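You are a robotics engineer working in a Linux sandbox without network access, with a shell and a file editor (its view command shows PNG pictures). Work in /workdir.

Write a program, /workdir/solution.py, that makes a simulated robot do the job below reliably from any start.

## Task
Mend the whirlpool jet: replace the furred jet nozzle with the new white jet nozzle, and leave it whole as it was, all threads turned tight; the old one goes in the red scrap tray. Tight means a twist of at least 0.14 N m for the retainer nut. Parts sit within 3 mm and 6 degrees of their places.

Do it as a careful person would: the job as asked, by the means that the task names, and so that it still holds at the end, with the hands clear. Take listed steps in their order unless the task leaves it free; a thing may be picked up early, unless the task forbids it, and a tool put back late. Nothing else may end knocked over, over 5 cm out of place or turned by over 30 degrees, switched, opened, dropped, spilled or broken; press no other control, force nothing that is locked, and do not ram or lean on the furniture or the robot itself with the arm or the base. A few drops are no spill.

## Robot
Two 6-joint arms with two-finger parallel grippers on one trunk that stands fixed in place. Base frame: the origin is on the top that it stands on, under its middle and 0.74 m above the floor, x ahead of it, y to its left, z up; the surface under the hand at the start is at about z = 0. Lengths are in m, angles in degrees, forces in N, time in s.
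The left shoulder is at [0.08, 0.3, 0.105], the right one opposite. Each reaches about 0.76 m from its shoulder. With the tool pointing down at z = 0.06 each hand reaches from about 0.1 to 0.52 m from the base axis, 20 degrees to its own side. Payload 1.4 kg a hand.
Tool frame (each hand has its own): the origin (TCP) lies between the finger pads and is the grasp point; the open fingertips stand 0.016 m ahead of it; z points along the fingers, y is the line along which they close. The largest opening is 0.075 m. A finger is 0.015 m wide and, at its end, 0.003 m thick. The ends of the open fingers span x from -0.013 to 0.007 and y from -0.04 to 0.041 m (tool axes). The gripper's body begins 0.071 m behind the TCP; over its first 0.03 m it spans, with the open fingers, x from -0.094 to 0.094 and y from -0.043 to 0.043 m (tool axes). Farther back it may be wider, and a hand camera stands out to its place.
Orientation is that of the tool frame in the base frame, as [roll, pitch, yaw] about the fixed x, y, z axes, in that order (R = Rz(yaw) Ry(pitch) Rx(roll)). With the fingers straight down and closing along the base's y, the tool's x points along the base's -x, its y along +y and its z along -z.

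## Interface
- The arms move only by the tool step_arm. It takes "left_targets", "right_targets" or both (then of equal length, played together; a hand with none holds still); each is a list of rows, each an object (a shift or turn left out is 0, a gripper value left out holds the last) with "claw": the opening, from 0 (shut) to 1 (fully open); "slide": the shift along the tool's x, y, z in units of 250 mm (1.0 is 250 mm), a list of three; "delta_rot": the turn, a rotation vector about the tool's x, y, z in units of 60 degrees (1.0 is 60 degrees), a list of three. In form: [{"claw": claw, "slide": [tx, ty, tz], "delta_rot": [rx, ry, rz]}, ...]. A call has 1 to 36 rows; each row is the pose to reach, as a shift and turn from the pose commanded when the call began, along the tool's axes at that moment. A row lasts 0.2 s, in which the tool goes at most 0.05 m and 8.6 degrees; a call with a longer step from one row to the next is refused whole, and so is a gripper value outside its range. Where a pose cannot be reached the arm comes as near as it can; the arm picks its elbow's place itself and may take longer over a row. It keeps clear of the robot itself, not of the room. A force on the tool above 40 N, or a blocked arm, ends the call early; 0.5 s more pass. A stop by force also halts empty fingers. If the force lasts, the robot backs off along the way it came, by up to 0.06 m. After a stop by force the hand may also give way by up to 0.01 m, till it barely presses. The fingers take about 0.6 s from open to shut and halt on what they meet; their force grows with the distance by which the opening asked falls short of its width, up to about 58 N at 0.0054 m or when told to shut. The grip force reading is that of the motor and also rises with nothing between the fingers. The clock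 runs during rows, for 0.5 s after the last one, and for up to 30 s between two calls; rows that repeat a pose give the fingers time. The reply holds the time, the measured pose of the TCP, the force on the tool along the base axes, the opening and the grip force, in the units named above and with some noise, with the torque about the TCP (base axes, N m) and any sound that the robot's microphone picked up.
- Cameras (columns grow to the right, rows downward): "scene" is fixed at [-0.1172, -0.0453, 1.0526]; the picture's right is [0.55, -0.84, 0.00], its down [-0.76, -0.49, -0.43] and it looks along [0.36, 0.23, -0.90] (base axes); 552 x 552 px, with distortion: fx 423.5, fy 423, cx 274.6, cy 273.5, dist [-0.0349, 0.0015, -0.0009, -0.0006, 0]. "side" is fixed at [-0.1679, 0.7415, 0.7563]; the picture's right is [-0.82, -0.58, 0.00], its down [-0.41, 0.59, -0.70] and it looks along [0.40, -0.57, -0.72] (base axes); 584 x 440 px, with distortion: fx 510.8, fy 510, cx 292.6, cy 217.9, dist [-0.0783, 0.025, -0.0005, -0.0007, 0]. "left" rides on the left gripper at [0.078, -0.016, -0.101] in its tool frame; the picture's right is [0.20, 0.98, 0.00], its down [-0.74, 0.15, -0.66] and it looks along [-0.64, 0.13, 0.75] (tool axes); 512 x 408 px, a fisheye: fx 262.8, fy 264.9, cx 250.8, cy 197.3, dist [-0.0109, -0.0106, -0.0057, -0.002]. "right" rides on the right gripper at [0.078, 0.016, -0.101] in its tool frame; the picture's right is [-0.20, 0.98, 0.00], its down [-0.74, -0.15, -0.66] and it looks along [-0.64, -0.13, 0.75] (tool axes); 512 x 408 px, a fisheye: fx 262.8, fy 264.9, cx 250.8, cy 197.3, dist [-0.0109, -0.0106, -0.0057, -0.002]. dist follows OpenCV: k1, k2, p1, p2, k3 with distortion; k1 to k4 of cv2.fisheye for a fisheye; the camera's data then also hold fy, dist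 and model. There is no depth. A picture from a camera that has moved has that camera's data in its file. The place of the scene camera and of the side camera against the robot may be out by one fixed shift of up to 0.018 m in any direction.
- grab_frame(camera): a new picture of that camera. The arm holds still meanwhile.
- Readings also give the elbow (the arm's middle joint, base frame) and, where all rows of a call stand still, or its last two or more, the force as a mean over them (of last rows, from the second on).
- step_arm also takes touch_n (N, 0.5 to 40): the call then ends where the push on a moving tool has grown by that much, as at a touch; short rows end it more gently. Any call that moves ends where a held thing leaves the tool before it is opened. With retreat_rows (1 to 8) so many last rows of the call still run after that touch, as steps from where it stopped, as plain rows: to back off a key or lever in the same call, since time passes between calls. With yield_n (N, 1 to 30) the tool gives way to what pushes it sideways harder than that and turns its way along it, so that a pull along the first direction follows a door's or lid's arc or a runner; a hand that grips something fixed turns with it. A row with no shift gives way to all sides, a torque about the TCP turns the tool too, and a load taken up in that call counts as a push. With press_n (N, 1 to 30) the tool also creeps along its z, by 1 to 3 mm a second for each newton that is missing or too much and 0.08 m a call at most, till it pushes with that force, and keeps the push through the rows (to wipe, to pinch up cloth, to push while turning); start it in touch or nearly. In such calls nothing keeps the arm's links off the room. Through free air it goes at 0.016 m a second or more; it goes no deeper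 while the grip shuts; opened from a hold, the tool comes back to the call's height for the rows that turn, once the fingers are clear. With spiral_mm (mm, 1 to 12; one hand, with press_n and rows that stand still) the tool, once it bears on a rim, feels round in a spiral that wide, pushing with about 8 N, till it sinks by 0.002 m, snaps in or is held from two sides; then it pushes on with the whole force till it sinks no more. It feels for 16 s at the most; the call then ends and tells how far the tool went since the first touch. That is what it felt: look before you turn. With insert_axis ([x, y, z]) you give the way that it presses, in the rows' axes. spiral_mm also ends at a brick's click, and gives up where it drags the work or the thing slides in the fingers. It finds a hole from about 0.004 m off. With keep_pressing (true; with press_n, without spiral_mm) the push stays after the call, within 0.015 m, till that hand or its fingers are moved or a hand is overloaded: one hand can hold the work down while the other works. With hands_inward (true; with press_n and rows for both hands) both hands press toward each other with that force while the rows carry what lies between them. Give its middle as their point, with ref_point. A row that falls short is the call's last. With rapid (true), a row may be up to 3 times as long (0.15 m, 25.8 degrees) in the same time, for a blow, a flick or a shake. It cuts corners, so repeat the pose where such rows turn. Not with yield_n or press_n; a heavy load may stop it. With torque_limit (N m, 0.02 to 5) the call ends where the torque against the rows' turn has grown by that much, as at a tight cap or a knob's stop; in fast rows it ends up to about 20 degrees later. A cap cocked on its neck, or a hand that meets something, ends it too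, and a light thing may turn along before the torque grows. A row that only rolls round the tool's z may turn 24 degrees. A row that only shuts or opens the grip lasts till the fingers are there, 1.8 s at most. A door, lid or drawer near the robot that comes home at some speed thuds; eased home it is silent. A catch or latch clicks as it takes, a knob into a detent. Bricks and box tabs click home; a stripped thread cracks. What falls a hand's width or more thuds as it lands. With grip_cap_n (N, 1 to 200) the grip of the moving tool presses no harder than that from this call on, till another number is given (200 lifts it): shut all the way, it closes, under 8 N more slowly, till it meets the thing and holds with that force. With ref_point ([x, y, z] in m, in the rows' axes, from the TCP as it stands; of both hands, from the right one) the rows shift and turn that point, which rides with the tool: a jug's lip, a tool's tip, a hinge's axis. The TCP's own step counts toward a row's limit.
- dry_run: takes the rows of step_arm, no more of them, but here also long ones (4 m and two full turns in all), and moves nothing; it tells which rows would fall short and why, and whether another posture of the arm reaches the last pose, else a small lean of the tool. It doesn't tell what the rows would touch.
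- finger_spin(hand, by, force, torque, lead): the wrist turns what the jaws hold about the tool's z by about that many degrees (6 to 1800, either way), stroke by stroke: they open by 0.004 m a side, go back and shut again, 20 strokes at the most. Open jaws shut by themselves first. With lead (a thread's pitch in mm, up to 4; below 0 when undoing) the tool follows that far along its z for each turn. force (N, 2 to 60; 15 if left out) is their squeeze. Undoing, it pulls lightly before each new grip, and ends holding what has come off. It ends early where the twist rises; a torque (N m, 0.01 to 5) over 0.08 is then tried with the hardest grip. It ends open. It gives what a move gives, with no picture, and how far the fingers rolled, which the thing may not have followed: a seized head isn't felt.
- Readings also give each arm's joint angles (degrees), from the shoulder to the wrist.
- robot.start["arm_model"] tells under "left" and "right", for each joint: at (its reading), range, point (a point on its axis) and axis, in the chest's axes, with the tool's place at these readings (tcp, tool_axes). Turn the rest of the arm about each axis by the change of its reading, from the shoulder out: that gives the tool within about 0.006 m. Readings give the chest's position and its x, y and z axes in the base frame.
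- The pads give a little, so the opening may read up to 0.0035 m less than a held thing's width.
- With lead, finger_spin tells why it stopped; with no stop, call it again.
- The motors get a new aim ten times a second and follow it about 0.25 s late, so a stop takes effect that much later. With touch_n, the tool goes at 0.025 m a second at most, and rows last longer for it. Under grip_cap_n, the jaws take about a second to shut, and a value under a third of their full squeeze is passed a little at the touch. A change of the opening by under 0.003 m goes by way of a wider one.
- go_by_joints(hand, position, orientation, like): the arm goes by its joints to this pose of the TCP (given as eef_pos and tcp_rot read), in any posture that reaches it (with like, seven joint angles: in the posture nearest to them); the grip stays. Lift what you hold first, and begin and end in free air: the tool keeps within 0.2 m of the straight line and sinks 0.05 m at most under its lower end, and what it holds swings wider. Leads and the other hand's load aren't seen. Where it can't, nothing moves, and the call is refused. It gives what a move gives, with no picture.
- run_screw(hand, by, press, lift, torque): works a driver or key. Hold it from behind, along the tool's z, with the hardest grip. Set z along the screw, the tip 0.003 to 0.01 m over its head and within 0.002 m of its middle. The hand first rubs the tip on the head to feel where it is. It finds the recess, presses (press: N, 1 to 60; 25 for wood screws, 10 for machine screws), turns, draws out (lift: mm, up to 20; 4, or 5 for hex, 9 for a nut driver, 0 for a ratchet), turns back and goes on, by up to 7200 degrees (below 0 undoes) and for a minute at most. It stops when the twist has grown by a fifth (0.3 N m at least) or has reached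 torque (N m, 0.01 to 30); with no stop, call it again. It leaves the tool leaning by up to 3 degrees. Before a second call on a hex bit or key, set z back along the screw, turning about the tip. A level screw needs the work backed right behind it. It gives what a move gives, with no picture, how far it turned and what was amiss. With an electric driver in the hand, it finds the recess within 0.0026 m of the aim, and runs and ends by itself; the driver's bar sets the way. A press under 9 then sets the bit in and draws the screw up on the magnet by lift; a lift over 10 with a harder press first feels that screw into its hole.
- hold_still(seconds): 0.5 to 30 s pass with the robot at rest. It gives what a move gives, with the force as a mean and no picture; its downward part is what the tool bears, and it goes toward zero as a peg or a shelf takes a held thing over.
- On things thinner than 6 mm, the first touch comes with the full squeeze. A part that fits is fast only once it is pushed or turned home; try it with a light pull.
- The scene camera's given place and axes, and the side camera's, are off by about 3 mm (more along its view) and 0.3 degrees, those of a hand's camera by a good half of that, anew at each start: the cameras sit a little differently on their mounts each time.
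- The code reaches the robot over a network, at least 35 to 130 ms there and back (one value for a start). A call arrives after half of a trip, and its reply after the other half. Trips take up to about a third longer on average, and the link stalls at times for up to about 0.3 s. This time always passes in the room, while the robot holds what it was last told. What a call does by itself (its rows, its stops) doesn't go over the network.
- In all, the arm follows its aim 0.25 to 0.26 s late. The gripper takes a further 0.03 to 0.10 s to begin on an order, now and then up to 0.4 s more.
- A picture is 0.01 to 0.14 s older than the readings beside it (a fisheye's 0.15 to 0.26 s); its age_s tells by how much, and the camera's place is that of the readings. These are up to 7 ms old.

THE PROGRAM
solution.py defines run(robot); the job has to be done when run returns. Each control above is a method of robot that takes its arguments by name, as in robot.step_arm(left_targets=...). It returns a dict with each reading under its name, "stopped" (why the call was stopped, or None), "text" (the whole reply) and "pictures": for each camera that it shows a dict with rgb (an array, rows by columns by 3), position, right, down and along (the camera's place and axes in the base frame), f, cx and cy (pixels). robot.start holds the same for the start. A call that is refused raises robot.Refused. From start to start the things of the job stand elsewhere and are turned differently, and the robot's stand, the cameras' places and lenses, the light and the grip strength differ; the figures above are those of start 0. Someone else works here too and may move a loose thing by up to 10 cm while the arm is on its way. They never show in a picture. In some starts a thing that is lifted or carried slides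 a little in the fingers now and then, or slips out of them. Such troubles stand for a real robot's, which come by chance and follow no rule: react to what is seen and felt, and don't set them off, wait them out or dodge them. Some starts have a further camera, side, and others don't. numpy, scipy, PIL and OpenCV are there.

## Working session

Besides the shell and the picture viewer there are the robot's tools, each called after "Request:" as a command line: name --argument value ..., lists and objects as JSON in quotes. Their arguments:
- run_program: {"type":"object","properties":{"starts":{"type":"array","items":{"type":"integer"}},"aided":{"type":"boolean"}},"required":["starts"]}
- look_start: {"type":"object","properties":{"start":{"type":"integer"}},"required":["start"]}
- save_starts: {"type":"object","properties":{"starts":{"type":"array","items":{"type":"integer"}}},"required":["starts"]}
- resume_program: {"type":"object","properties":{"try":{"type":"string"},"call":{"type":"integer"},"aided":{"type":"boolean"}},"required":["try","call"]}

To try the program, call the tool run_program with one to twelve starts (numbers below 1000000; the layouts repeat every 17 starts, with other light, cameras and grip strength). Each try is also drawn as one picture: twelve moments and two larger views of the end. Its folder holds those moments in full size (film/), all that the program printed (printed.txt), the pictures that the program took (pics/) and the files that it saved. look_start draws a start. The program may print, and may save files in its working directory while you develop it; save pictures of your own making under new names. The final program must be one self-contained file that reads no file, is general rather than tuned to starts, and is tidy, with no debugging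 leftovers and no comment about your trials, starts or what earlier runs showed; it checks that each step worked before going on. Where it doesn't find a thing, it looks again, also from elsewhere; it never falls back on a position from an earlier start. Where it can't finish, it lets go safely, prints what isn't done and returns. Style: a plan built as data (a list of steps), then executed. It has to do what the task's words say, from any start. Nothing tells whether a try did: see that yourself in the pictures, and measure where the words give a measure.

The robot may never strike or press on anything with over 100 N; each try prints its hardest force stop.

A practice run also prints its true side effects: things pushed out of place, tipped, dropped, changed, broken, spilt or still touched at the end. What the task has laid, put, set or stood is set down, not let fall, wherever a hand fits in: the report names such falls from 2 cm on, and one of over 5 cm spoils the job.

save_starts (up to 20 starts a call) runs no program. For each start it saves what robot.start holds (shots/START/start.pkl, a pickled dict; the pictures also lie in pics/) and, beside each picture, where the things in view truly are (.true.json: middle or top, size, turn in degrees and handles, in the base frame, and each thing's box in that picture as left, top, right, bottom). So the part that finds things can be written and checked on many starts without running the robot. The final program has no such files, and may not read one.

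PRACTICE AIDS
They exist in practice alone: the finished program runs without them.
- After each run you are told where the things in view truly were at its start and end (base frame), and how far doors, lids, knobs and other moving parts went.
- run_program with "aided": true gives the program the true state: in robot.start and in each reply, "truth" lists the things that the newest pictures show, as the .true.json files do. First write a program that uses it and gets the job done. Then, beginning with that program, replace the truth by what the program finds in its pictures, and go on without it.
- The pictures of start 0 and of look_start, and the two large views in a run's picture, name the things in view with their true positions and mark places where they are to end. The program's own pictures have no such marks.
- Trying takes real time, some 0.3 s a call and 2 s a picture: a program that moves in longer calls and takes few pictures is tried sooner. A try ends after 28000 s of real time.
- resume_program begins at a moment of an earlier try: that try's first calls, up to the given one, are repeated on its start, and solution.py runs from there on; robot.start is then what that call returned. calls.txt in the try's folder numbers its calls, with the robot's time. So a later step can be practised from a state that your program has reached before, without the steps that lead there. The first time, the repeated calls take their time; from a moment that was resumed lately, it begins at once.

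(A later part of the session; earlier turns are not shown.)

```bash
cd /workdir; cat > dev/lg.sh <<'E'
#!/bin/bash
# lg.sh run from to
awk -F'[][]' -v n=${2:-0} -v m=${3:-99999} '$2+0>=n && $2+0<=m || $2==""' /workdir/runs/$1*/log.txt | sed "s/'//g; s/  */ /g; s/, /,/g; s/\[ /[/g; s/ \]/]/g; s/\. / /g; s/\.\]/]/g"
E
grep -A3 -m2 DRY runs/012_start3/log.txt; dev/lg.sh 012_start3 | grep -v "mv t" | cut -c1-210 | head -130
```

```text
[37] DRY every row is in reach
[38]   mv t54 n2 <[286.5 140.2 141.7] z[-0.9  0.1] y145> lag [-0.1  0.5 -1.4  1.   0.  -0. ] F [-5.6  4.8 -4. ] Tz -0.05 w 55.7 
[39]   mv t56 n7 <[143.7 137.5 143.6] z[-0.6 -0.4] y117> lag [ 0.1 -1.1  1.3 -0.6  1.   0.4] F [ 4.2 -4.   2.5] Tz -0.09 w 55.7 
[40]   mv t58 n5 <[148.8 144.4  50. ] z[0.9 1.5] y119> lag [-0.   0.3  0.8 -0.9 -0.9 -0.3] F [-0.6 -1.6  2.3] Tz -0.04 w 55.7 
--
[117] DRY every row is in reach
[118]   mv t222 n20 <[169.2  19.3 135.8] z[ 1.  -0.1] y112> lag [ 0.3  0.8 -0.6  0.7  0.  -1.2] F [-2.3  7.9 -4.6] Tz 0.08 w 47.5 
[119]   mv t224 n5 <[168.1  21.9  45.4] z[ 0.  -0.1] y111> lag [-0.2  1.1  0.5 -0.6 -0.7  0.1] F [-1.1 -1.6  2.8] Tz 0.06 w 47.5 
[120]   look W[293  19  18]/-87/0 N[162  19  32]/29/0 R[140 138  17]/-117/0 F[280 137  83]/-90/0
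[0] ===== find the jet
[4] look W[293 19 18]/-87/0 N[280 137 74]/-90/0 R[280 137 73]/-90/0 F[280 137 83]/-90/0 T[265 294 13]/-87/0
[4] find_plate () -> (<[275.2 133.7 54] z[3 1.7] y1>,0.955)
[4] fit_part (trim ring) -> (<[274.9 133.5 53.6] z[3.7 1.3] y1>,0.768)
[4] ===== survey the bench
[7] look W[293 19 18]/-87/0 N[280 137 74]/-90/0 R[280 137 73]/-90/0 F[280 137 83]/-90/0 T[265 294 13]/-87/0
[7] jet <[279.3 134.3 54.6] z[1.9 1.8] y1> held 
[13] look W[293 19 18]/-87/0 N[280 137 74]/-90/0 R[280 137 73]/-90/0 F[280 137 83]/-90/0 T[265 294 13]/-87/0
[13] jet <[274 136.2 54.5] z[3.1 0.7] y1> held 
[17] look W[293 19 18]/-87/0 N[280 137 74]/-90/0 R[280 137 73]/-90/0 F[280 137 83]/-90/0 T[265 294 13]/-87/0
[17] jet <[274.6 136.9 51.6] z[2.3 1.5] y1> held 
[23] look W[293 19 18]/-87/0 N[280 137 74]/-90/0 R[280 137 73]/-90/0 F[280 137 83]/-90/0 T[265 294 13]/-87/0
[23] jet <[275.5 133.3 52.3] z[2.5 1.7] y1> held 
[27] look W[293 19 18]/-87/0 N[280 137 74]/-90/0 R[280 137 73]/-90/0 F[280 137 83]/-90/0 T[265 294 13]/-87/0
[27] jet <[278.6 133.6 54.4] z[2.2 2] y1> held 
[27] find_fingers () -> [-1.7 -1.3 0.9]
[27] find_fingers () -> [-1.7 -1.3 0.9]
[27] find_fingers () -> [-1.7 -1.3 1]
[27] find_fingers () -> [-1.7 -1.3 1]
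[27] find_fingers () -> [-1.7 -1.3 0.9]
[27] tray True <[268 284 18.2] z[0 0] y-85>
[27] likely_places (white nozzle) -> (([307.4 17.4 0],0.526),([519.9 337.4 0],0.437),([449.9 112.4 0],0.406),([484.9 284.9 0],0.373),([427.4 279.9 0],0.363))
[27] offsets [0 0.1 -0.5 -0.5 2.6 0.2] jet <[287.5 141.5 56] z[0 0] y1> mount <[80.1 -15 -101.7] z[-36.8 7.7] y78> {scene: array([0.,-0.,0]),side: array([0.,0.,0])}
[27] ===== pull the trim ring off
[30] look W[293 19 18]/-87/0 N[280 137 74]/-90/0 R[280 137 73]/-90/0 F[280 137 83]/-90/0 T[265 294 13]/-87/0
[30] jet <[288.4 139.9 55.5] z[-0.1 0.3] y1> held 
[30] fit_part (trim ring) -> (<[288 139.9 55.6] z[0.7 -0.3] y-35>,0.726)
[30] see_fitted (trim ring) -> (0.0817,0.356,1.06)
[36] ===== put the trim ring aside
[37] DRY every row is in reach
[41] look W[293 19 18]/-87/0 N[280 137 74]/-90/0 R[142 143 40]/-116/2 F[280 137 83]/-90/0 T[265 294 13]/-87/0
[41] fit_part (trim ring) -> (<[147.9 148.1 25.1] z[-0.4 -2.8] y-61>,0.852)
[41] in_hand <[3.3 0.4 24.9] z[-1.4 -0.3] y-180>
[43] lower () -> 0.00178
[47] look W[293 19 18]/-87/0 N[280 137 74]/-90/0 R[140 138 17]/-117/0 F[280 137 83]/-90/0 T[265 294 13]/-87/0
[47] fit_part (trim ring) -> (<[144.6 141.7 2.6] z[0.9 -1.1] y0>,0.878)
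[47] ===== unscrew the retainer nut
[51] look W[293 19 18]/-87/0 N[280 137 74]/-90/0 R[140 138 17]/-117/0 F[280 137 83]/-90/0 T[265 294 13]/-87/0
[51] jet <[288.7 140.8 58.3] z[-0.3 0.6] y1> held 
[51] fit_part (retainer nut) -> (<[288.2 140.5 66.1] z[-0 0.1] y-35>,0.706)
[51] see_fitted (retainer nut) -> (-0.108,0.551,0.497)
[116] ===== put the retainer nut aside
[117] DRY every row is in reach
[120] look W[293 19 18]/-87/0 N[162 19 32]/29/0 R[140 138 17]/-117/0 F[280 137 83]/-90/0
[120] fit_part (retainer nut) -> (<[168.8 21 24] z[0.6 -0.7] y-69>,0.815)
[120] in_hand <[-1.1 0.3 21.4] z[-0.9 0.3] y180>
[122] lower () -> 0.00249
[126] look W[293 19 18]/-87/0 N[164 19 11]/30/0 R[140 138 17]/-117/0 F[280 137 83]/-90/0
[126] fit_part (retainer nut) -> (<[168.3 21.1 3.2] z[0.3 0.2] y-0>,0.888)
[126] ===== take the furred nozzle out
[129] look W[293 19 18]/-87/0 N[164 19 11]/30/0 R[140 138 17]/-117/0 F[280 137 83]/-90/0 T[265 294 13]/-87/0
[129] jet <[285.3 142.5 56.7] z[0.7 0.2] y1> held 
[129] fit_part (furred nozzle) -> (<[287.3 141.6 62.4] z[0.3 -0.1] y-35>,0.64)
[129] see_fitted (furred nozzle) -> (-3.3,2.07,0.507)
[135] ===== put the furred nozzle in the scrap tray
[136] DRY every row is in reach
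[138] look S[280 137 61]/-90/0 W[293 19 18]/-87/0 N[164 19 11]/30/0 R[140 138 17]/-117/0 F[265 278 105]/-59/1 T[265 294 13]/-87/0
[138] fit_part (furred nozzle) -> (<[270 284.5 87.1] z[-0.7 -0.2] y-4>,0.794)
[138] in_hand <[-0.4 0.3 40.9] z[0.5 -0.1] y-180>
[138] tray True <[270.4 301.6 18.2] z[0 0] y-88>
[139] DRY every row is in reach
[142] look S[280 137 61]/-90/0 W[293 19 18]/-87/0 R[140 138 17]/-117/0 F[266 294 46]/-54/0 T[265 294 13]/-87/0
[142] fit_part (furred nozzle) -> (<[270.1 299.6 28] z[0.6 -0.1] y0>,0.809)
[142] in_hand <[-0.4 0.3 41.1] z[0.1 -0] y-180>
[144] lower () -> -0.000817
[148] look S[280 137 61]/-90/0 W[293 19 18]/-87/0 N[164 19 11]/30/0 R[140 138 17]/-117/0 F[265 296 22]/-54/0 T[265 294 13]/-87/0
[148] fit_part (furred nozzle) -> (<[269.5 302.7 0.2] z[0.2 -0.2] y0>,0.57)
[148] ===== seat the white nozzle
[149] DRY every row is in reach
[149] plan_grip (white nozzle) -> (<[307.4 17.4 0] z[0 0] y-49>,<[0 0 40] z[0 0] y180>)
[150] DRY every row is in reach
[153] look S[280 137 61]/-90/0 W[293 19 18]/-87/0 N[164 19 11]/30/0 R[140 138 17]/-117/0 F[265 296 22]/-54/0
[153] fit_part (white nozzle) -> (<[302.8 22.1 -2.8] z[-0.3 0.2] y0>,0.711)
[154] DRY every row is in reach
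[154] plan_grip (white nozzle) -> (<[302.8 22.1 -2.8] z[0 0] y-49>,<[0 0 40] z[0 0] y180>)
[157] look S[280 137 61]/-90/0 W[293 19 18]/-87/0 N[164 19 11]/30/0 R[140 138 17]/-117/0 F[265 296 22]/-54/0
[157] fit_part (white nozzle) -> (<[300.8 22.6 -1.4] z[0.2 -0.1] y0>,0.719)
[167] look S[280 137 61]/-90/0 W[276 135 106]/-74/1 N[164 19 11]/30/0 R[140 138 17]/-117/0 F[265 296 22]/-54/0 T[265 294 13]/-87/0
[167] fit_part (white nozzle) -> (<[281.2 140.4 88] z[2.3 -1] y-36>,0.78)
[167] in_hand <[2.4 0.2 38.8] z[-1.3 -0] y180>
[167] jet <[286.9 141.5 55.4] z[0.3 0.6] y1> held <[-6 -1.3 32.6] z[2 -1.6] y-37>
[171] look S[280 137 61]/-90/0 W[280 139 107]/-74/1 N[164 19 11]/30/0 R[140 138 17]/-117/0 F[265 296 22]/-54/0 T[265 294 13]/-87/0
[171] fit_part (white nozzle) -> (<[286.6 142.3 88.1] z[0.3 0.4] y-35>,0.728)
[171] in_hand <[2.4 0.2 39] z[-1.3 -0] y180>
[171] jet <[284.1 142.5 56.3] z[0.6 0.3] y1> held <[2.2 -0.4 31.8] z[-0.3 0.1] y-36>
[173] look S[280 137 61]/-90/0 W[278 140 96]/-74/1 N[164 19 11]/30/0 R[140 138 17]/-117/0 F[265 296 22]/-54/0 T[265 294 13]/-87/0
[173] fit_part (white nozzle) -> (<[283.9 144 76.9] z[0.7 0.2] y-35>,0.777)
[173] in_hand <[1.9 0.3 39.4] z[-1 0] y180>
[173] jet <[285.7 141.3 56.3] z[0.1 0.6] y1> held <[-1.9 2.6 20.7] z[0.5 -0.4] y-36>
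[177] look S[280 137 61]/-90/0 W[280 138 99]/-74/1 N[164 19 11]/30/0 R[140 138 17]/-117/0 F[265 296 22]/-54/0 T[265 294 13]/-87/0
[177] fit_part (white nozzle) -> (<[286.2 142.4 80.4] z[0.2 0.4] y-35>,0.796)
[177] in_hand <[2.4 0.2 38.8] z[-1.2 -0] y180>
[177] jet <[285.3 141.7 56.5] z[0.3 0.4] y1> held <[0.8 0.5 23.9] z[-0.1 0.1] y-36>
[181] look S[280 137 61]/-90/0 W[278 138 99]/-74/1 N[164 19 11]/30/0 R[140 138 17]/-117/0 F[265 296 22]/-54/0 T[265 294 13]/-87/0
[181] fit_part (white nozzle) -> (<[285.5 142.8 80.4] z[0.3 0.2] y-35>,0.787)
[181] in_hand <[2.4 0.2 38.8] z[-1.2 -0.1] y180>
[181] jet <[286.4 142.5 56.3] z[0.2 0.3] y1> held <[-1 0.2 24.1] z[0.1 -0.1] y-36>
[185] look S[280 137 61]/-90/0 W[279 138 99]/-74/1 N[164 19 11]/30/0 R[140 138 17]/-117/0 F[265 296 22]/-54/0 T[265 294 13]/-87/0
[185] fit_part (white nozzle) -> (<[286.1 142.8 80.1] z[0.1 0.5] y-35>,0.801)
[185] in_hand <[2.5 0.2 38.5] z[-1 -0.1] y180>
[185] jet <[286.2 142.9 56] z[0.2 0.5] y1> held <[-0.2 -0.3 24.1] z[-0.1 -0] y-36>
[186] lower () -> -0.000467
[190] look W[279 138 83]/-74/0 N[164 19 11]/30/0 R[140 138 17]/-117/0 F[265 296 22]/-54/0 T[265 294 13]/-87/0
[190] jet <[284.7 143.5 56.9] z[0.9 -0.1] y1> held 
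[190] fit_part (white nozzle) -> (<[285.5 143.2 63.3] z[0.8 0.2] y-35>,0.567)
[190] see_fitted (white nozzle) -> (-2.6,0.771,0.304)
[190] ===== screw the retainer nut on tight
[191] DRY every row is in reach
[191] plan_grip (retainer nut) -> (<[168.3 21.1 3.2] z[0 0] y-69>,<[0 0 20.5] z[0 0] y180>)
[192] DRY every row is in reach
[196] look W[279 138 83]/-74/0 N[164 19 11]/30/0 R[140 138 17]/-117/0 F[265 296 22]/-54/0
[196] fit_part (retainer nut) -> (<[171.8 16.6 2] z[-0.1 0.2] y0>,0.804)
[197] DRY every row is in reach
[197] plan_grip (retainer nut) -> (<[171.8 16.6 2] z[0 0] y-68>,<[0 0 20.5] z[0 0] y180>)
[200] look W[279 138 83]/-74/0 N[164 19 11]/30/0 R[140 138 17]/-117/0 F[265 296 22]/-54/0
[200] fit_part (retainer nut) -> (<[171 19 1.9] z[0.3 0.3] y-0>,0.856)
[211] look W[279 138 83]/-74/0 N[275 138 124]/159/1 R[140 138 17]/-117/0 F[265 296 22]/-54/0 T[265 294 13]/-87/0
[211] fit_part (retainer nut) -> (<[282.1 145.2 113.7] z[0.9 -1.7] y61>,0.789)
[211] in_hand <[-2.1 0.5 20] z[1.1 0] y180>
[211] jet <[287.5 142.3 55.9] z[-0.3 -0.2] y2> held <[-5 3.1 57.7] z[1.1 -1.6] y59>
[215] look W[279 138 83]/-74/0 N[281 136 125]/159/1 R[140 138 17]/-117/0 F[265 296 22]/-54/0 T[265 294 13]/-87/0
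[215] fit_part (retainer nut) -> (<[287.5 141 114.7] z[0.1 0.3] y60>,0.823)
[215] in_hand <[-1.5 0.4 19.5] z[0.7 0.1] y180>
[215] jet <[286.8 141.6 55.9] z[-0.3 -0.2] y1> held <[0.9 -0.4 58.8] z[0.3 0.5] y59>
[217] look W[279 138 83]/-74/0 N[283 136 96]/159/1 R[140 138 17]/-117/0 F[265 296 22]/-54/0 T[265 294 13]/-87/0
[217] fit_part (retainer nut) -> (<[289.4 141.6 85.5] z[-0.8 -0.1] y60>,0.677)
[217] in_hand <[-1.3 0.5 19.3] z[0.5 0.1] y180>
[217] jet <[286.7 141.6 55.6] z[-0.2 -0.5] y1> held <[2.8 0.3 29.9] z[-0.6 0.4] y59>
[221] look W[279 138 83]/-74/0 N[280 136 96]/159/1 R[140 138 17]/-117/0 F[265 296 22]/-54/0 T[265 294 13]/-87/0
[221] fit_part (retainer nut) -> (<[286.6 141.1 85.6] z[-0.2 -0.2] y60>,0.694)
```

```bash
cd /workdir; ls; ls dev src; wc -l src/*.py; cat dev/mk.sh dev/lg.sh
```

```text
__pycache__
dev
pics
runs
shots
solution.py
src
start0
v
dev:
ba0.pkl
ba0.py
base0.py
cam.py
chain.py
core1.py
e1.py
e10.py
e2.py
e3.py
e4.py
e5.py
e6.py
e7.py
e8.py
e9.py
harness.py
kin.py
lg.sh
lib.py
ls_pics.py
mk.sh
mont.py
pf.py
show.py
trace.py

src:
p1_base.py
p2_view.py
p3_things.py
p4_arm.py
p5_job.py
p6_steps.py
  123 src/p1_base.py
  174 src/p2_view.py
  224 src/p3_things.py
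  227 src/p4_arm.py
  211 src/p5_job.py
  371 src/p6_steps.py
 1330 total
#!/bin/bash
# usage: mk.sh RESUME [extra files]
r=${1:-None}; shift; cd /workdir/dev; { cat ../src/p*.py "$@"; cat trace.py; echo "RESUME=$r"; cat harness.py; } > ../solution.py; python3 -m py_compile ../solution.py
#!/bin/bash
# lg.sh run from to
awk -F'[][]' -v n=${2:-0} -v m=${3:-99999} '$2+0>=n && $2+0<=m || $2==""' /workdir/runs/$1*/log.txt | sed "s/'//g; s/  */ /g; s/, /,/g; s/\[ /[/g; s/ \]/]/g; s/\. / /g; s/\.\]/]/g"
```

```bash
cd /workdir; cat src/p1_base.py src/p2_view.py src/p3_things.py
```

```text
"""Mend the whirlpool jet: swap the furred nozzle for the white one and rebuild the jet.

Lengths are in metres and angles in degrees. A pose is a 4 x 4 matrix in the base frame.
"""
import copy
from dataclasses import dataclass
from functools import cached_property

import cv2
import numpy as np
from scipy.ndimage import map_coordinates
from scipy.optimize import least_squares
from scipy.spatial.transform import Rotation

X, Y, Z = np.eye(3)
MM = 0.001


class Trouble(Exception):
    """A step did not work out."""


# ---------------------------------------------------------------- geometry

def turn(vector):
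    return cv2.Rodrigues(np.radians(np.asarray(vector, float)))[0]


def turn_of(rotation):
    return Rotation.from_matrix(rotation[:3, :3]).as_rotvec(degrees=True)


def frame(origin=(0, 0, 0), rotation=np.eye(3)):
    pose = np.eye(4)
    pose[:3, :3], pose[:3, 3] = rotation, origin
    return pose


def inverse(pose):
    return frame(-pose[:3, :3].T @ pose[:3, 3], pose[:3, :3].T)


def apply(pose, points):
    return np.asarray(points) @ pose[:3, :3].T + pose[:3, 3]


def shifted(pose, shift):
    return frame(pose[:3, 3] + shift, pose[:3, :3])


def difference(pose, other):
    """Shift (mm) and turn (degrees) that lead from one pose to the other."""
    return np.r_[(other[:3, 3] - pose[:3, 3]) / MM, turn_of(other[:3, :3] @ pose[:3, :3].T)]


def length(vector):
    return np.linalg.norm(vector, axis=-1)


def unit(vector):
    return vector / (length(vector)[..., None] + 1e-12)


def angle_between(a, b):
    return np.degrees(np.arccos(np.clip(unit(a) @ unit(b), -1, 1)))


def heading(vector):
    return np.degrees(np.arctan2(vector[1], vector[0]))


def wrapped(angle, period=360):
    return (angle + period / 2) % period - period / 2


def aligning(a, b):
    """The smallest rotation that takes direction a to direction b."""
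    axis = np.cross(a, b)
    return turn(unit(axis if length(axis) > 1e-9 else np.cross(a, [0.6, 0.8, 0])) * angle_between(a, b))


def downward(yaw):
    """Tool orientation with the fingers straight down and the wrist toward the given heading."""
    return turn(yaw * Z) @ np.diag([-1.0, 1.0, -1.0])


def span(reach, step):
    count = int(round(reach / step))
    return np.arange(-count, count + 1) * step


def grid(*axes):
    return np.stack(np.meshgrid(*axes, indexing='ij'), -1).reshape(-1, len(axes))


def patch(middle, reach, step):
    """Level places round a point."""
    offsets = grid(span(reach, step), span(reach, step), [0.0])
    return middle + offsets[length(offsets) <= reach + 1e-9]


def circle(radius, height, count):
    """Points and tangents of a level circle."""
    angles = np.linspace(0, 2 * np.pi, count, endpoint=False)
    out = np.c_[np.cos(angles), np.sin(angles), np.zeros(count)]
    return radius * out + height * Z, np.cross(Z, out)


def polyline(corners, step):
    """Points and tangents along straight edges, short of their corners."""
    pieces = []
    for a, b in zip(corners[:-1], corners[1:]):
        count = max(1, int(length(b - a) / step))
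        pieces.append((a + np.outer((np.arange(count) + 0.5) / count, b - a), np.tile(unit(b - a), (count, 1))))
    return joined(pieces)


def joined(pieces):
    return tuple(np.vstack(column) for column in zip(*pieces))


def rectangle(half, height):
    return np.array([[sx * half[0], sy * half[1], height] for sx, sy in [(-1, -1), (1, -1), (1, 1), (-1, 1), (-1, -1)]])


# ---------------------------------------------------------------- pictures

class View:
    """A picture with its camera's pose, its colour maps and a mask of what can be trusted in it."""

    DIRECTIONS = 12

    def __init__(self, picture, pose=None):
        self.lens = picture
        self.rgb = np.asarray(picture['rgb'], np.float32)
        self.pose = self.given_pose(picture) if pose is None else pose
        self.clear = np.zeros(self.rgb.shape[:2], np.uint8)
        self.clear[3:-3, 3:-3] = 1
        if picture.get('model') == 'fisheye':
            rows, columns = np.indices(self.clear.shape)
            self.clear[np.hypot(columns - picture['cx'], rows - picture['cy']) > 0.93 * picture['f']] = 0
        self.maps = {}

    @staticmethod
    def given_pose(picture):
        axes = np.array([picture['right'], picture['down'], picture['along']]).T
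        return frame(picture['position'], Rotation.from_matrix(axes).as_matrix())

    def copy(self):
        """The same picture with a mask of its own."""
        other = copy.copy(self)
        other.clear = self.clear.copy()
        return other

    @property
    def eye(self):
        return self.pose[:3, 3]

    def project(self, points):
        x, y, z = np.moveaxis(apply(inverse(self.pose), points), -1, 0)
        lens, k = self.lens, self.lens.get('dist', np.zeros(5))
        if lens.get('model') == 'fisheye':
            radius = np.hypot(x, y) + 1e-12
            angle = np.arctan2(radius, z)
            square = np.minimum(angle, 1.2) ** 2
            gain = angle * (1 + square * (k[0] + square * (k[1] + square * (k[2] + square * k[3])))) / radius
            u, v = x * gain, y * gain
        else:
            a, b = x / np.maximum(z, 1e-3), y / np.maximum(z, 1e-3)
            square = np.minimum(a * a + b * b, 1.5)
            gain = 1 + square * (k[0] + square * (k[1] + square * k[4]))
            u = a * gain + 2 * k[2] * a * b + k[3] * (square + 2 * a * a)
            v = b * gain + 2 * k[3] * a * b + k[2] * (square + 2 * b * b)
        return np.stack([lens['f'] * u + lens['cx'], lens.get('fy', lens['f']) * v + lens['cy']], -1)

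    def cells(self, pixels):
        rows, columns = self.clear.shape
        return (np.clip(np.rint(pixels[..., 1]), 0, rows - 1).astype(int),
                np.clip(np.rint(pixels[..., 0]), 0, columns - 1).astype(int))

    def sees(self, points):
        return self.clear[self.cells(self.project(points))] > 0

    def hide(self, points, margin=3):
        """Mask the convex outline of these points."""
        hull = cv2.convexHull(np.clip(self.project(points), -5000, 5000).astype(np.int32))
        cv2.fillPoly(self.clear, [hull], 0)
        cv2.polylines(self.clear, [hull], True, 0, 2 * margin + 1)

    def mean(self, image, points, least=0.0):
        """Mean of a map over the visible ones among the points; 0 where too few are visible."""
        cells = self.cells(self.project(points))
        seen = self.clear[cells]
        return (image[cells] * seen).sum(-1) / np.maximum(seen.sum(-1), 1) * (seen.mean(-1) >= least)

    @cached_property
    def smooth(self):
        return cv2.GaussianBlur(self.rgb, (0, 0), 0.8)

    @cached_property
    def warmth(self):
        """Red over blue, scaled so that bare wood is at 1 and colourless things are near 0."""
        red, green, blue = np.moveaxis(self.smooth, -1, 0)
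        warmth = (red - blue) / (red + green + blue + 30)
        wood = (warmth > 0.11) & (warmth < 0.28) & (red > 140)
        return warmth / (np.median(warmth[wood]) if wood.sum() > 500 else 0.19)

    @cached_property
    def grey(self):
        return np.clip((0.8 - self.warmth) / 0.3, 0, 1)

    @cached_property
    def pale(self):
        return self.grey * np.clip((self.smooth.mean(-1) - 65) / 35, 0, 1)

    @cached_property
    def red(self):
        red, green = self.smooth[..., 0], self.smooth[..., 1]
        return np.clip(((red - green) / (red + green + 20) - 0.33) / 0.08, 0, 1)

    @cached_property
    def brown(self):
        return np.clip((self.warmth - 1.25) / 0.25, 0, 1) * (1 - self.red)

    @cached_property
    def wood(self):
        return (1 - self.grey) * np.clip((1.9 - self.warmth) / 0.2, 0, 1) * (1 - self.red)

    def channels(self, kind):
        red, green, blue = np.moveaxis(self.smooth, -1, 0)
        return {'plate': [blue - 0.75 * red], 'any': [(red + green + blue) / 3, red - blue]}[kind]

    def edge_map(self, kind, slack):
        """For each direction, from 0 to 1: is there an edge within so many pixels?"""
        if (kind, slack) not in self.maps:
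            slopes = [np.gradient(channel) for channel in self.channels(kind)]
            total = np.sqrt(sum(down ** 2 + right ** 2 for down, right in slopes))
            disc = cv2.getStructuringElement(cv2.MORPH_ELLIPSE, (2 * slack + 1,) * 2)
            layers = []
            for angle in np.arange(self.DIRECTIONS) * np.pi / self.DIRECTIONS:
                across = np.sqrt(sum((right * np.cos(angle) + down * np.sin(angle)) ** 2 for down, right in slopes))
                layer = (across / (total + 1e-3)) ** 10 * total ** 2 / (total ** 2 + 36)
                layers.append(cv2.GaussianBlur(cv2.dilate(layer.astype(np.float32), disc), (0, 0), 0.6 * slack + 0.3))
            self.maps[kind, slack] = np.array(layers)
        return self.maps[kind, slack]

    def normals(self, points, tangents):
        pixels = self.project(points)
        along = unit(self.project(points + 1e-4 * tangents) - pixels)
        return pixels, np.stack([along[..., 1], -along[..., 0]], -1)

    def edge_scores(self, points, tangents, shifts, kind='any', slack=1):
        """How well an outline meets the picture's edges under each of the shifts."""
        normals = self.normals(points, tangents)[1]
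        layers = np.rint(np.arctan2(normals[:, 1], normals[:, 0]) / np.pi * self.DIRECTIONS).astype(int) % self.DIRECTIONS
        cells = self.cells(self.project(points + shifts[:, None]))
        return np.where(self.clear[cells], self.edge_map(kind, slack)[(layers, *cells)], 0.3).mean(-1)

    def nearest_edges(self, points, tangents, reach, kind):
        """For each outline point: the edge next to it, the direction across, and how distinct it is."""
        pixels, normals = self.normals(points, tangents)
        steps = span(reach + 0.5, 0.125)
        probes = pixels[:, None] + normals[:, None] * steps[:, None]
        slope = np.sqrt(sum(
            (8 * np.gradient(map_coordinates(channel, [probes[..., 1], probes[..., 0]], mode='nearest'), axis=1)) ** 2
            for channel in self.channels(kind)))
        peak = (slope >= np.roll(slope, 1, 1)) & (slope >= np.roll(slope, -1, 1)) & (abs(steps) <= reach)
        best = np.argmax(peak * slope * np.exp(-0.5 * (steps / reach) ** 2), axis=1)
        each = np.arange(len(points))
        strength = (peak * slope)[each, best]
        return probes[each, best], normals, strength ** 2 / (strength ** 2 + 16)

    def fit(self, outline, pose, spread, kind='any', reaches=(4, 3, 2, 1.5)):
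        """Fit a body's pose to the edges of the picture.

        outline(eye) gives the body's visible edges in its own frame; spread tells how far the pose may be off
        along (mm) and about (degrees) the body's axes. Returns the pose and the share of its edges that were met.
        """
        def moved(change):
            return pose @ frame(change[:3] * MM, turn(change[3:]))

        def misses(change):
            off = np.sum((self.project(apply(moved(change), points)) - found) * normals, 1)
            return np.r_[off * np.sqrt(weights / (1 + (off / (0.25 * reach)) ** 2)), 0.7 * change / spread]

        change = np.zeros(6)
        for reach in reaches:
            now = moved(change)
            points, tangents = outline(apply(inverse(now), self.eye))
            seen = self.sees(apply(now, points))
            if seen.sum() < max(8, 0.3 * len(seen)):
                return pose, 0.0
            points, tangents = points[seen], tangents[seen]
            found, normals, weights = self.nearest_edges(apply(now, points), tangents @ now[:3, :3].T, reach, kind)
            change = least_squares(misses, change, method='lm', xtol=1e-4, ftol=1e-4).x
        off = np.sum((self.project(apply(moved(change), points)) - found) * normals, 1)
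        return moved(change), float(np.mean(weights * (abs(off) < 0.7)))


# ---------------------------------------------------------------- the things of the job

@dataclass(frozen=True)
class Part:
    """A round part. Its frame has the origin in the middle of its foot and z along its axis."""
    name: str
    walls: tuple        # (radius, from, to) of its cylinders
    rims: tuple         # (radius, height) of its sharp circular edges
    ball: tuple         # (radius, height) of its ball, if it has one
    face: tuple         # (radius, height) of a circle that shows its colour
    colour: str         # the colour map in which it stands out
    grasp: float        # height over its foot at which the pads hold it
    width: float        # across the place where it is held
    opening: float      # of the fingers on the way to it
    squeeze: float      # N
    seat: float         # height of its foot over the plate when it is in place

    @property
    def height(self):
        return max(top for _, _, top in self.walls)

    @property
    def radius(self):
        return max([wall[0] for wall in self.walls] + list(self.ball[:1]))

    def contains(self, points, margin=0.0):
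        radius, z = length(points[..., :2]), points[..., 2]
        inside = np.zeros(z.shape, bool)
        for wall, low, high in self.walls:
            inside |= (radius < wall + margin) & (z > low - margin) & (z < high + margin)
        if self.ball:
            inside |= (np.hypot(radius, z - self.ball[1]) < self.ball[0] + margin) & (z > -margin)
        return inside

    def outline(self, eye):
        """Points and tangents of the edges that show from the eye."""
        pieces = [circle(radius, height, int(radius / (0.45 * MM)) + 8) for radius, height in self.rims]
        for radius, low, high in self.walls:
            if length(eye[:2]) > 1.5 * radius:
                for side in (-1, 1):
                    edge = radius * turn((heading(eye) + side * np.degrees(np.arccos(radius / length(eye[:2])))) * Z) @ X
                    pieces.append(polyline(np.array([edge + low * Z, edge + high * Z]), 3 * MM))
        if self.ball:
            radius, middle = self.ball[0], self.ball[1] * Z
            ahead = radius ** 2 / length(eye - middle)
            points, tangents = circle(np.sqrt(radius ** 2 - ahead ** 2), ahead, 44)
            facing = frame(middle, aligning(Z, eye - middle))
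            pieces.append((apply(facing, points), tangents @ facing[:3, :3].T))
        points, tangents = joined(pieces)
        rays = points[:, None] + unit(eye - points)[:, None] * np.arange(1, 45)[:, None] * 1.5 * MM
        shown = ~self.contains(rays, -0.3 * MM).any(1) & (points[:, 2] > -1e-6)
        return points[shown], tangents[shown]

    @cached_property
    def hull(self):
        rings = [(radius, z) for radius, low, high in self.walls for z in (low, high)]
        if self.ball:
            radius, middle = self.ball
            rings += [(np.sqrt(radius ** 2 - (z - middle) ** 2), z) for z in np.linspace(0, middle + 0.8 * radius, 6)]
        return np.vstack([circle(radius, z, 24)[0] for radius, z in rings])


def millimetres(*rows):
    return tuple(tuple(value * MM for value in row) for row in rows)


def nozzle(name, colour):
    return Part(name, walls=millimetres((7.7, 19.5, 36)), rims=millimetres((7.7, 36), (4.5, 36)), ball=(13 * MM, 9 * MM),
                face=(8 * MM, 12 * MM), colour=colour, grasp=30 * MM, width=14 * MM, opening=32 * MM, squeeze=20,
                seat=9 * MM)


RING = Part('trim ring', walls=millimetres((28.3, 3.2, 34), (31.8, 0, 3.2)),
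            rims=millimetres((28.3, 34), (12.1, 34), (31.8, 0)), ball=(), face=(20 * MM, 34 * MM), colour='grey',
            grasp=16 * MM, width=55.7 * MM, opening=75 * MM, squeeze=30, seat=0.0)
NUT = Part('retainer nut', walls=millimetres((24.25, 0, 20.4)), rims=millimetres((24.25, 20.4), (10.7, 20.4), (24.25, 0)),
           ball=(), face=(17 * MM, 20 * MM), colour='grey', grasp=10.5 * MM, width=47.5 * MM, opening=68 * MM, squeeze=30,
           seat=8 * MM)
FURRED = nozzle('furred nozzle', 'brown')
WHITE = nozzle('white nozzle', 'pale')

PLATE_HALF, PLATE_TOP, PLATE_THICKNESS = np.array([50, 55.9]) * MM, 56 * MM, 3.5 * MM
BOARD_HALF, BOARD_TOP = np.array([51, 77]) * MM, 12 * MM
BOSS_RADIUS, BOSS_HEIGHT = 19.5 * MM, 19 * MM
TRAY_HALF, TRAY_RIM, TRAY_FLOOR = np.array([42.5, 60]) * MM, 26 * MM, 4 * MM


def plate_outline(eye):
    """The plate's border: of a side that faces the eye, the lower edge shows."""
    corners, pieces = rectangle(PLATE_HALF, 0), []
    for a, b in zip(corners[:-1], corners[1:]):
        facing = np.cross(b - a, Z) @ (eye - a) > 0
        pieces.append(polyline(np.array([a, b]) - facing * PLATE_THICKNESS * Z, 3.5 * MM))
    return joined(pieces)


@dataclass
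class Block:
    """An upright prism on the table that the hand has to keep clear of."""
    pose: np.ndarray
    half: np.ndarray
    top: float
    rounding: float = 0.0

    @classmethod
    def round(cls, place, radius, top):
        return cls(frame(place), np.array([radius, radius]), top, radius)

    def distance(self, points):
        beyond = abs(apply(inverse(self.pose), points)[..., :2]) - self.half + self.rounding
        aside = length(np.maximum(beyond, 0)) + np.minimum(beyond.max(-1), 0) - self.rounding
        over = points[..., 2] - self.top
        return np.hypot(np.maximum(aside, 0), np.maximum(over, 0)) + np.minimum(np.maximum(aside, over), 0)

    @property
    def hull(self):
        rim = circle(self.rounding, 0, 20)[0] if self.rounding else polyline(rectangle(self.half, 0), 5 * MM)[0]
        foot = apply(self.pose, rim) * [1, 1, 0]
        return np.vstack([foot, foot + self.top * Z])


class Table:
    """Where bare table has been seen, and where something unknown stands on it."""

    CELL = 4 * MM

    def __init__(self):
        xs, ys = np.arange(-0.1, 0.7, self.CELL), np.arange(-0.8, 0.8, self.CELL)
        self.points = grid(xs, ys, [0.0]).reshape(len(xs), len(ys), 3)
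        self.seen = np.zeros((len(xs), len(ys)), bool)
        self.bare = self.seen.copy()
        self.to_unknown = np.ones(self.seen.shape)
        self.to_doubtful = np.zeros(self.seen.shape)

    def learn(self, view):
        """Take in a picture in which the robot and the known things are masked."""
        cells = view.cells(view.project(self.points))
        steep = length((self.points - view.eye)[..., :2]) < 1.5 * view.eye[2]
        visible = (view.clear[cells] > 0) & steep
        self.seen |= visible
        self.bare |= visible & (view.wood[cells] > 0.5)
        unknown = self.without_specks(self.seen & ~self.bare)
        gaps = ~unknown & ~self.without_specks(~unknown, 7)
        self.to_unknown = self.distances(unknown | gaps)
        self.to_doubtful = self.distances(unknown | gaps | self.without_specks(~self.seen))

    @staticmethod
    def without_specks(mask, size=5):
        disc = cv2.getStructuringElement(cv2.MORPH_ELLIPSE, (size, size))
        return cv2.morphologyEx(mask.astype(np.uint8), cv2.MORPH_OPEN, disc) > 0

    def distances(self, mask):
        outside, inside = (cv2.distanceTransform(side.astype(np.uint8), cv2.DIST_L2, 5) for side in (~mask, mask))
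        return np.minimum((outside - inside) * self.CELL, 1.0)

    def read(self, field, points):
        cells = (points[..., :2] - self.points[0, 0, :2]) / self.CELL
        return map_coordinates(field, np.moveaxis(cells, -1, 0), order=1, mode='nearest')

    def distance(self, points):
        """To what is unknown, which is taken to be the taller the wider it is."""
        aside, over = self.read(self.to_unknown, points), points[..., 2] - 50 * MM
        return np.maximum(aside, np.minimum(over, (over + 3 * (aside + 20 * MM)) / 3.2))


# ---------------------------------------------------------------- finding things in pictures

def find_rectangle(view, image, half, height, places):
    """The level rectangle that the colour map fills best, and a score up to 1."""
    places = places * [1, 1, 0] + height * Z
    rough = (view.mean(image, places[:, None] + circle(0.85 * min(half), 0, 16)[0], 0.3)
             - view.mean(image, places[:, None] + circle(1.15 * length(half), 0, 16)[0]))
    places = places[np.argsort(-rough)[:300]]
    inner, outer = (polyline(rectangle(half + margin, 0), 12 * MM)[0] for margin in (-7 * MM, 7 * MM))
    yaws = np.arange(-90, 90, 5)
    scores = np.array([view.mean(image, places[:, None] + inner @ turn(yaw * Z).T, 0.5)
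                       * view.mean(1 - image, places[:, None] + outer @ turn(yaw * Z).T, 0.5) for yaw in yaws])
    rows, columns = np.nonzero(scores >= scores.max() - 0.02)
    near = length(places[columns] - places[scores.max(0).argmax()]) < 20 * MM
    yaw = np.degrees(np.angle(np.exp(2j * np.radians(yaws[rows[near]])).mean())) / 2
    pose = frame(places[columns[near]].mean(0), turn(yaw * Z))
    return pose, scores.max() * np.sqrt(view.sees(apply(pose, outer)).mean())


def fit_plate(view, guess):
    """The plate's pose near a good guess, and the share of its border that was met."""
    shifts = grid(span(8 * MM, MM), span(8 * MM, MM), span(6 * MM, 3 * MM))
    points, tangents = plate_outline(apply(inverse(guess), view.eye))
    scores = view.edge_scores(apply(guess, points), tangents @ guess[:3, :3].T, shifts, 'plate', 2)
    return view.fit(plate_outline, shifted(guess, shifts[scores.argmax()]), np.array([6, 6, 6, 3, 3, 3]), 'plate',
                    (7, 5, 3, 2, 1.5))


def find_plate(view, near):
    """The same from a poor guess; the plate is almost square, so both ways round are tried."""
    rough, _ = find_rectangle(view, view.pale, PLATE_HALF, PLATE_TOP, patch(near, 60 * MM, 3 * MM))
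    fits = [fit_plate(view, rough @ frame(rotation=turn(yaw * Z))) for yaw in (0, 90)]
    return max((fit_plate(view, pose) for pose, _ in fits), key=lambda fit: fit[1])


def fit_part(view, part, guess, reach, spread):
    """The part's pose within reach (along its own axes) of a guess, and the share of its edges that were met."""
    shifts = grid(*[span(extent, MM) for extent in reach]) @ guess[:3, :3].T
    points, tangents = part.outline(apply(inverse(guess), view.eye))
    scores = view.edge_scores(apply(guess, points), tangents @ guess[:3, :3].T, shifts)
    scores -= 0.02 * length(shifts) / length(np.array(reach))
    return view.fit(part.outline, shifted(guess, shifts[scores.argmax()]), np.array([*spread, 0.01]))


def part_scores(view, part, rotation, places, slack=1):
    """For each place of its foot, from 0 to 1: does the part stand there, turned like this?"""
    colour = view.mean(getattr(view, part.colour), places[:, None] + circle(*part.face, 10)[0] @ rotation.T, 0.5)
    scores = np.zeros(len(places))
    likely = np.flatnonzero(colour > 0.5)
    tiles = np.floor(places[likely, :2] / (0.2 * view.eye[2])) @ [1, 1000]
    for tile in np.unique(tiles):
        some = likely[tiles == tile]
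        pose = frame(places[some].mean(0), rotation)
        points, tangents = part.outline(apply(inverse(pose), view.eye))
        scores[some] = view.edge_scores(points @ rotation.T, tangents @ rotation.T, places[some], slack=slack)
    return scores * colour
```

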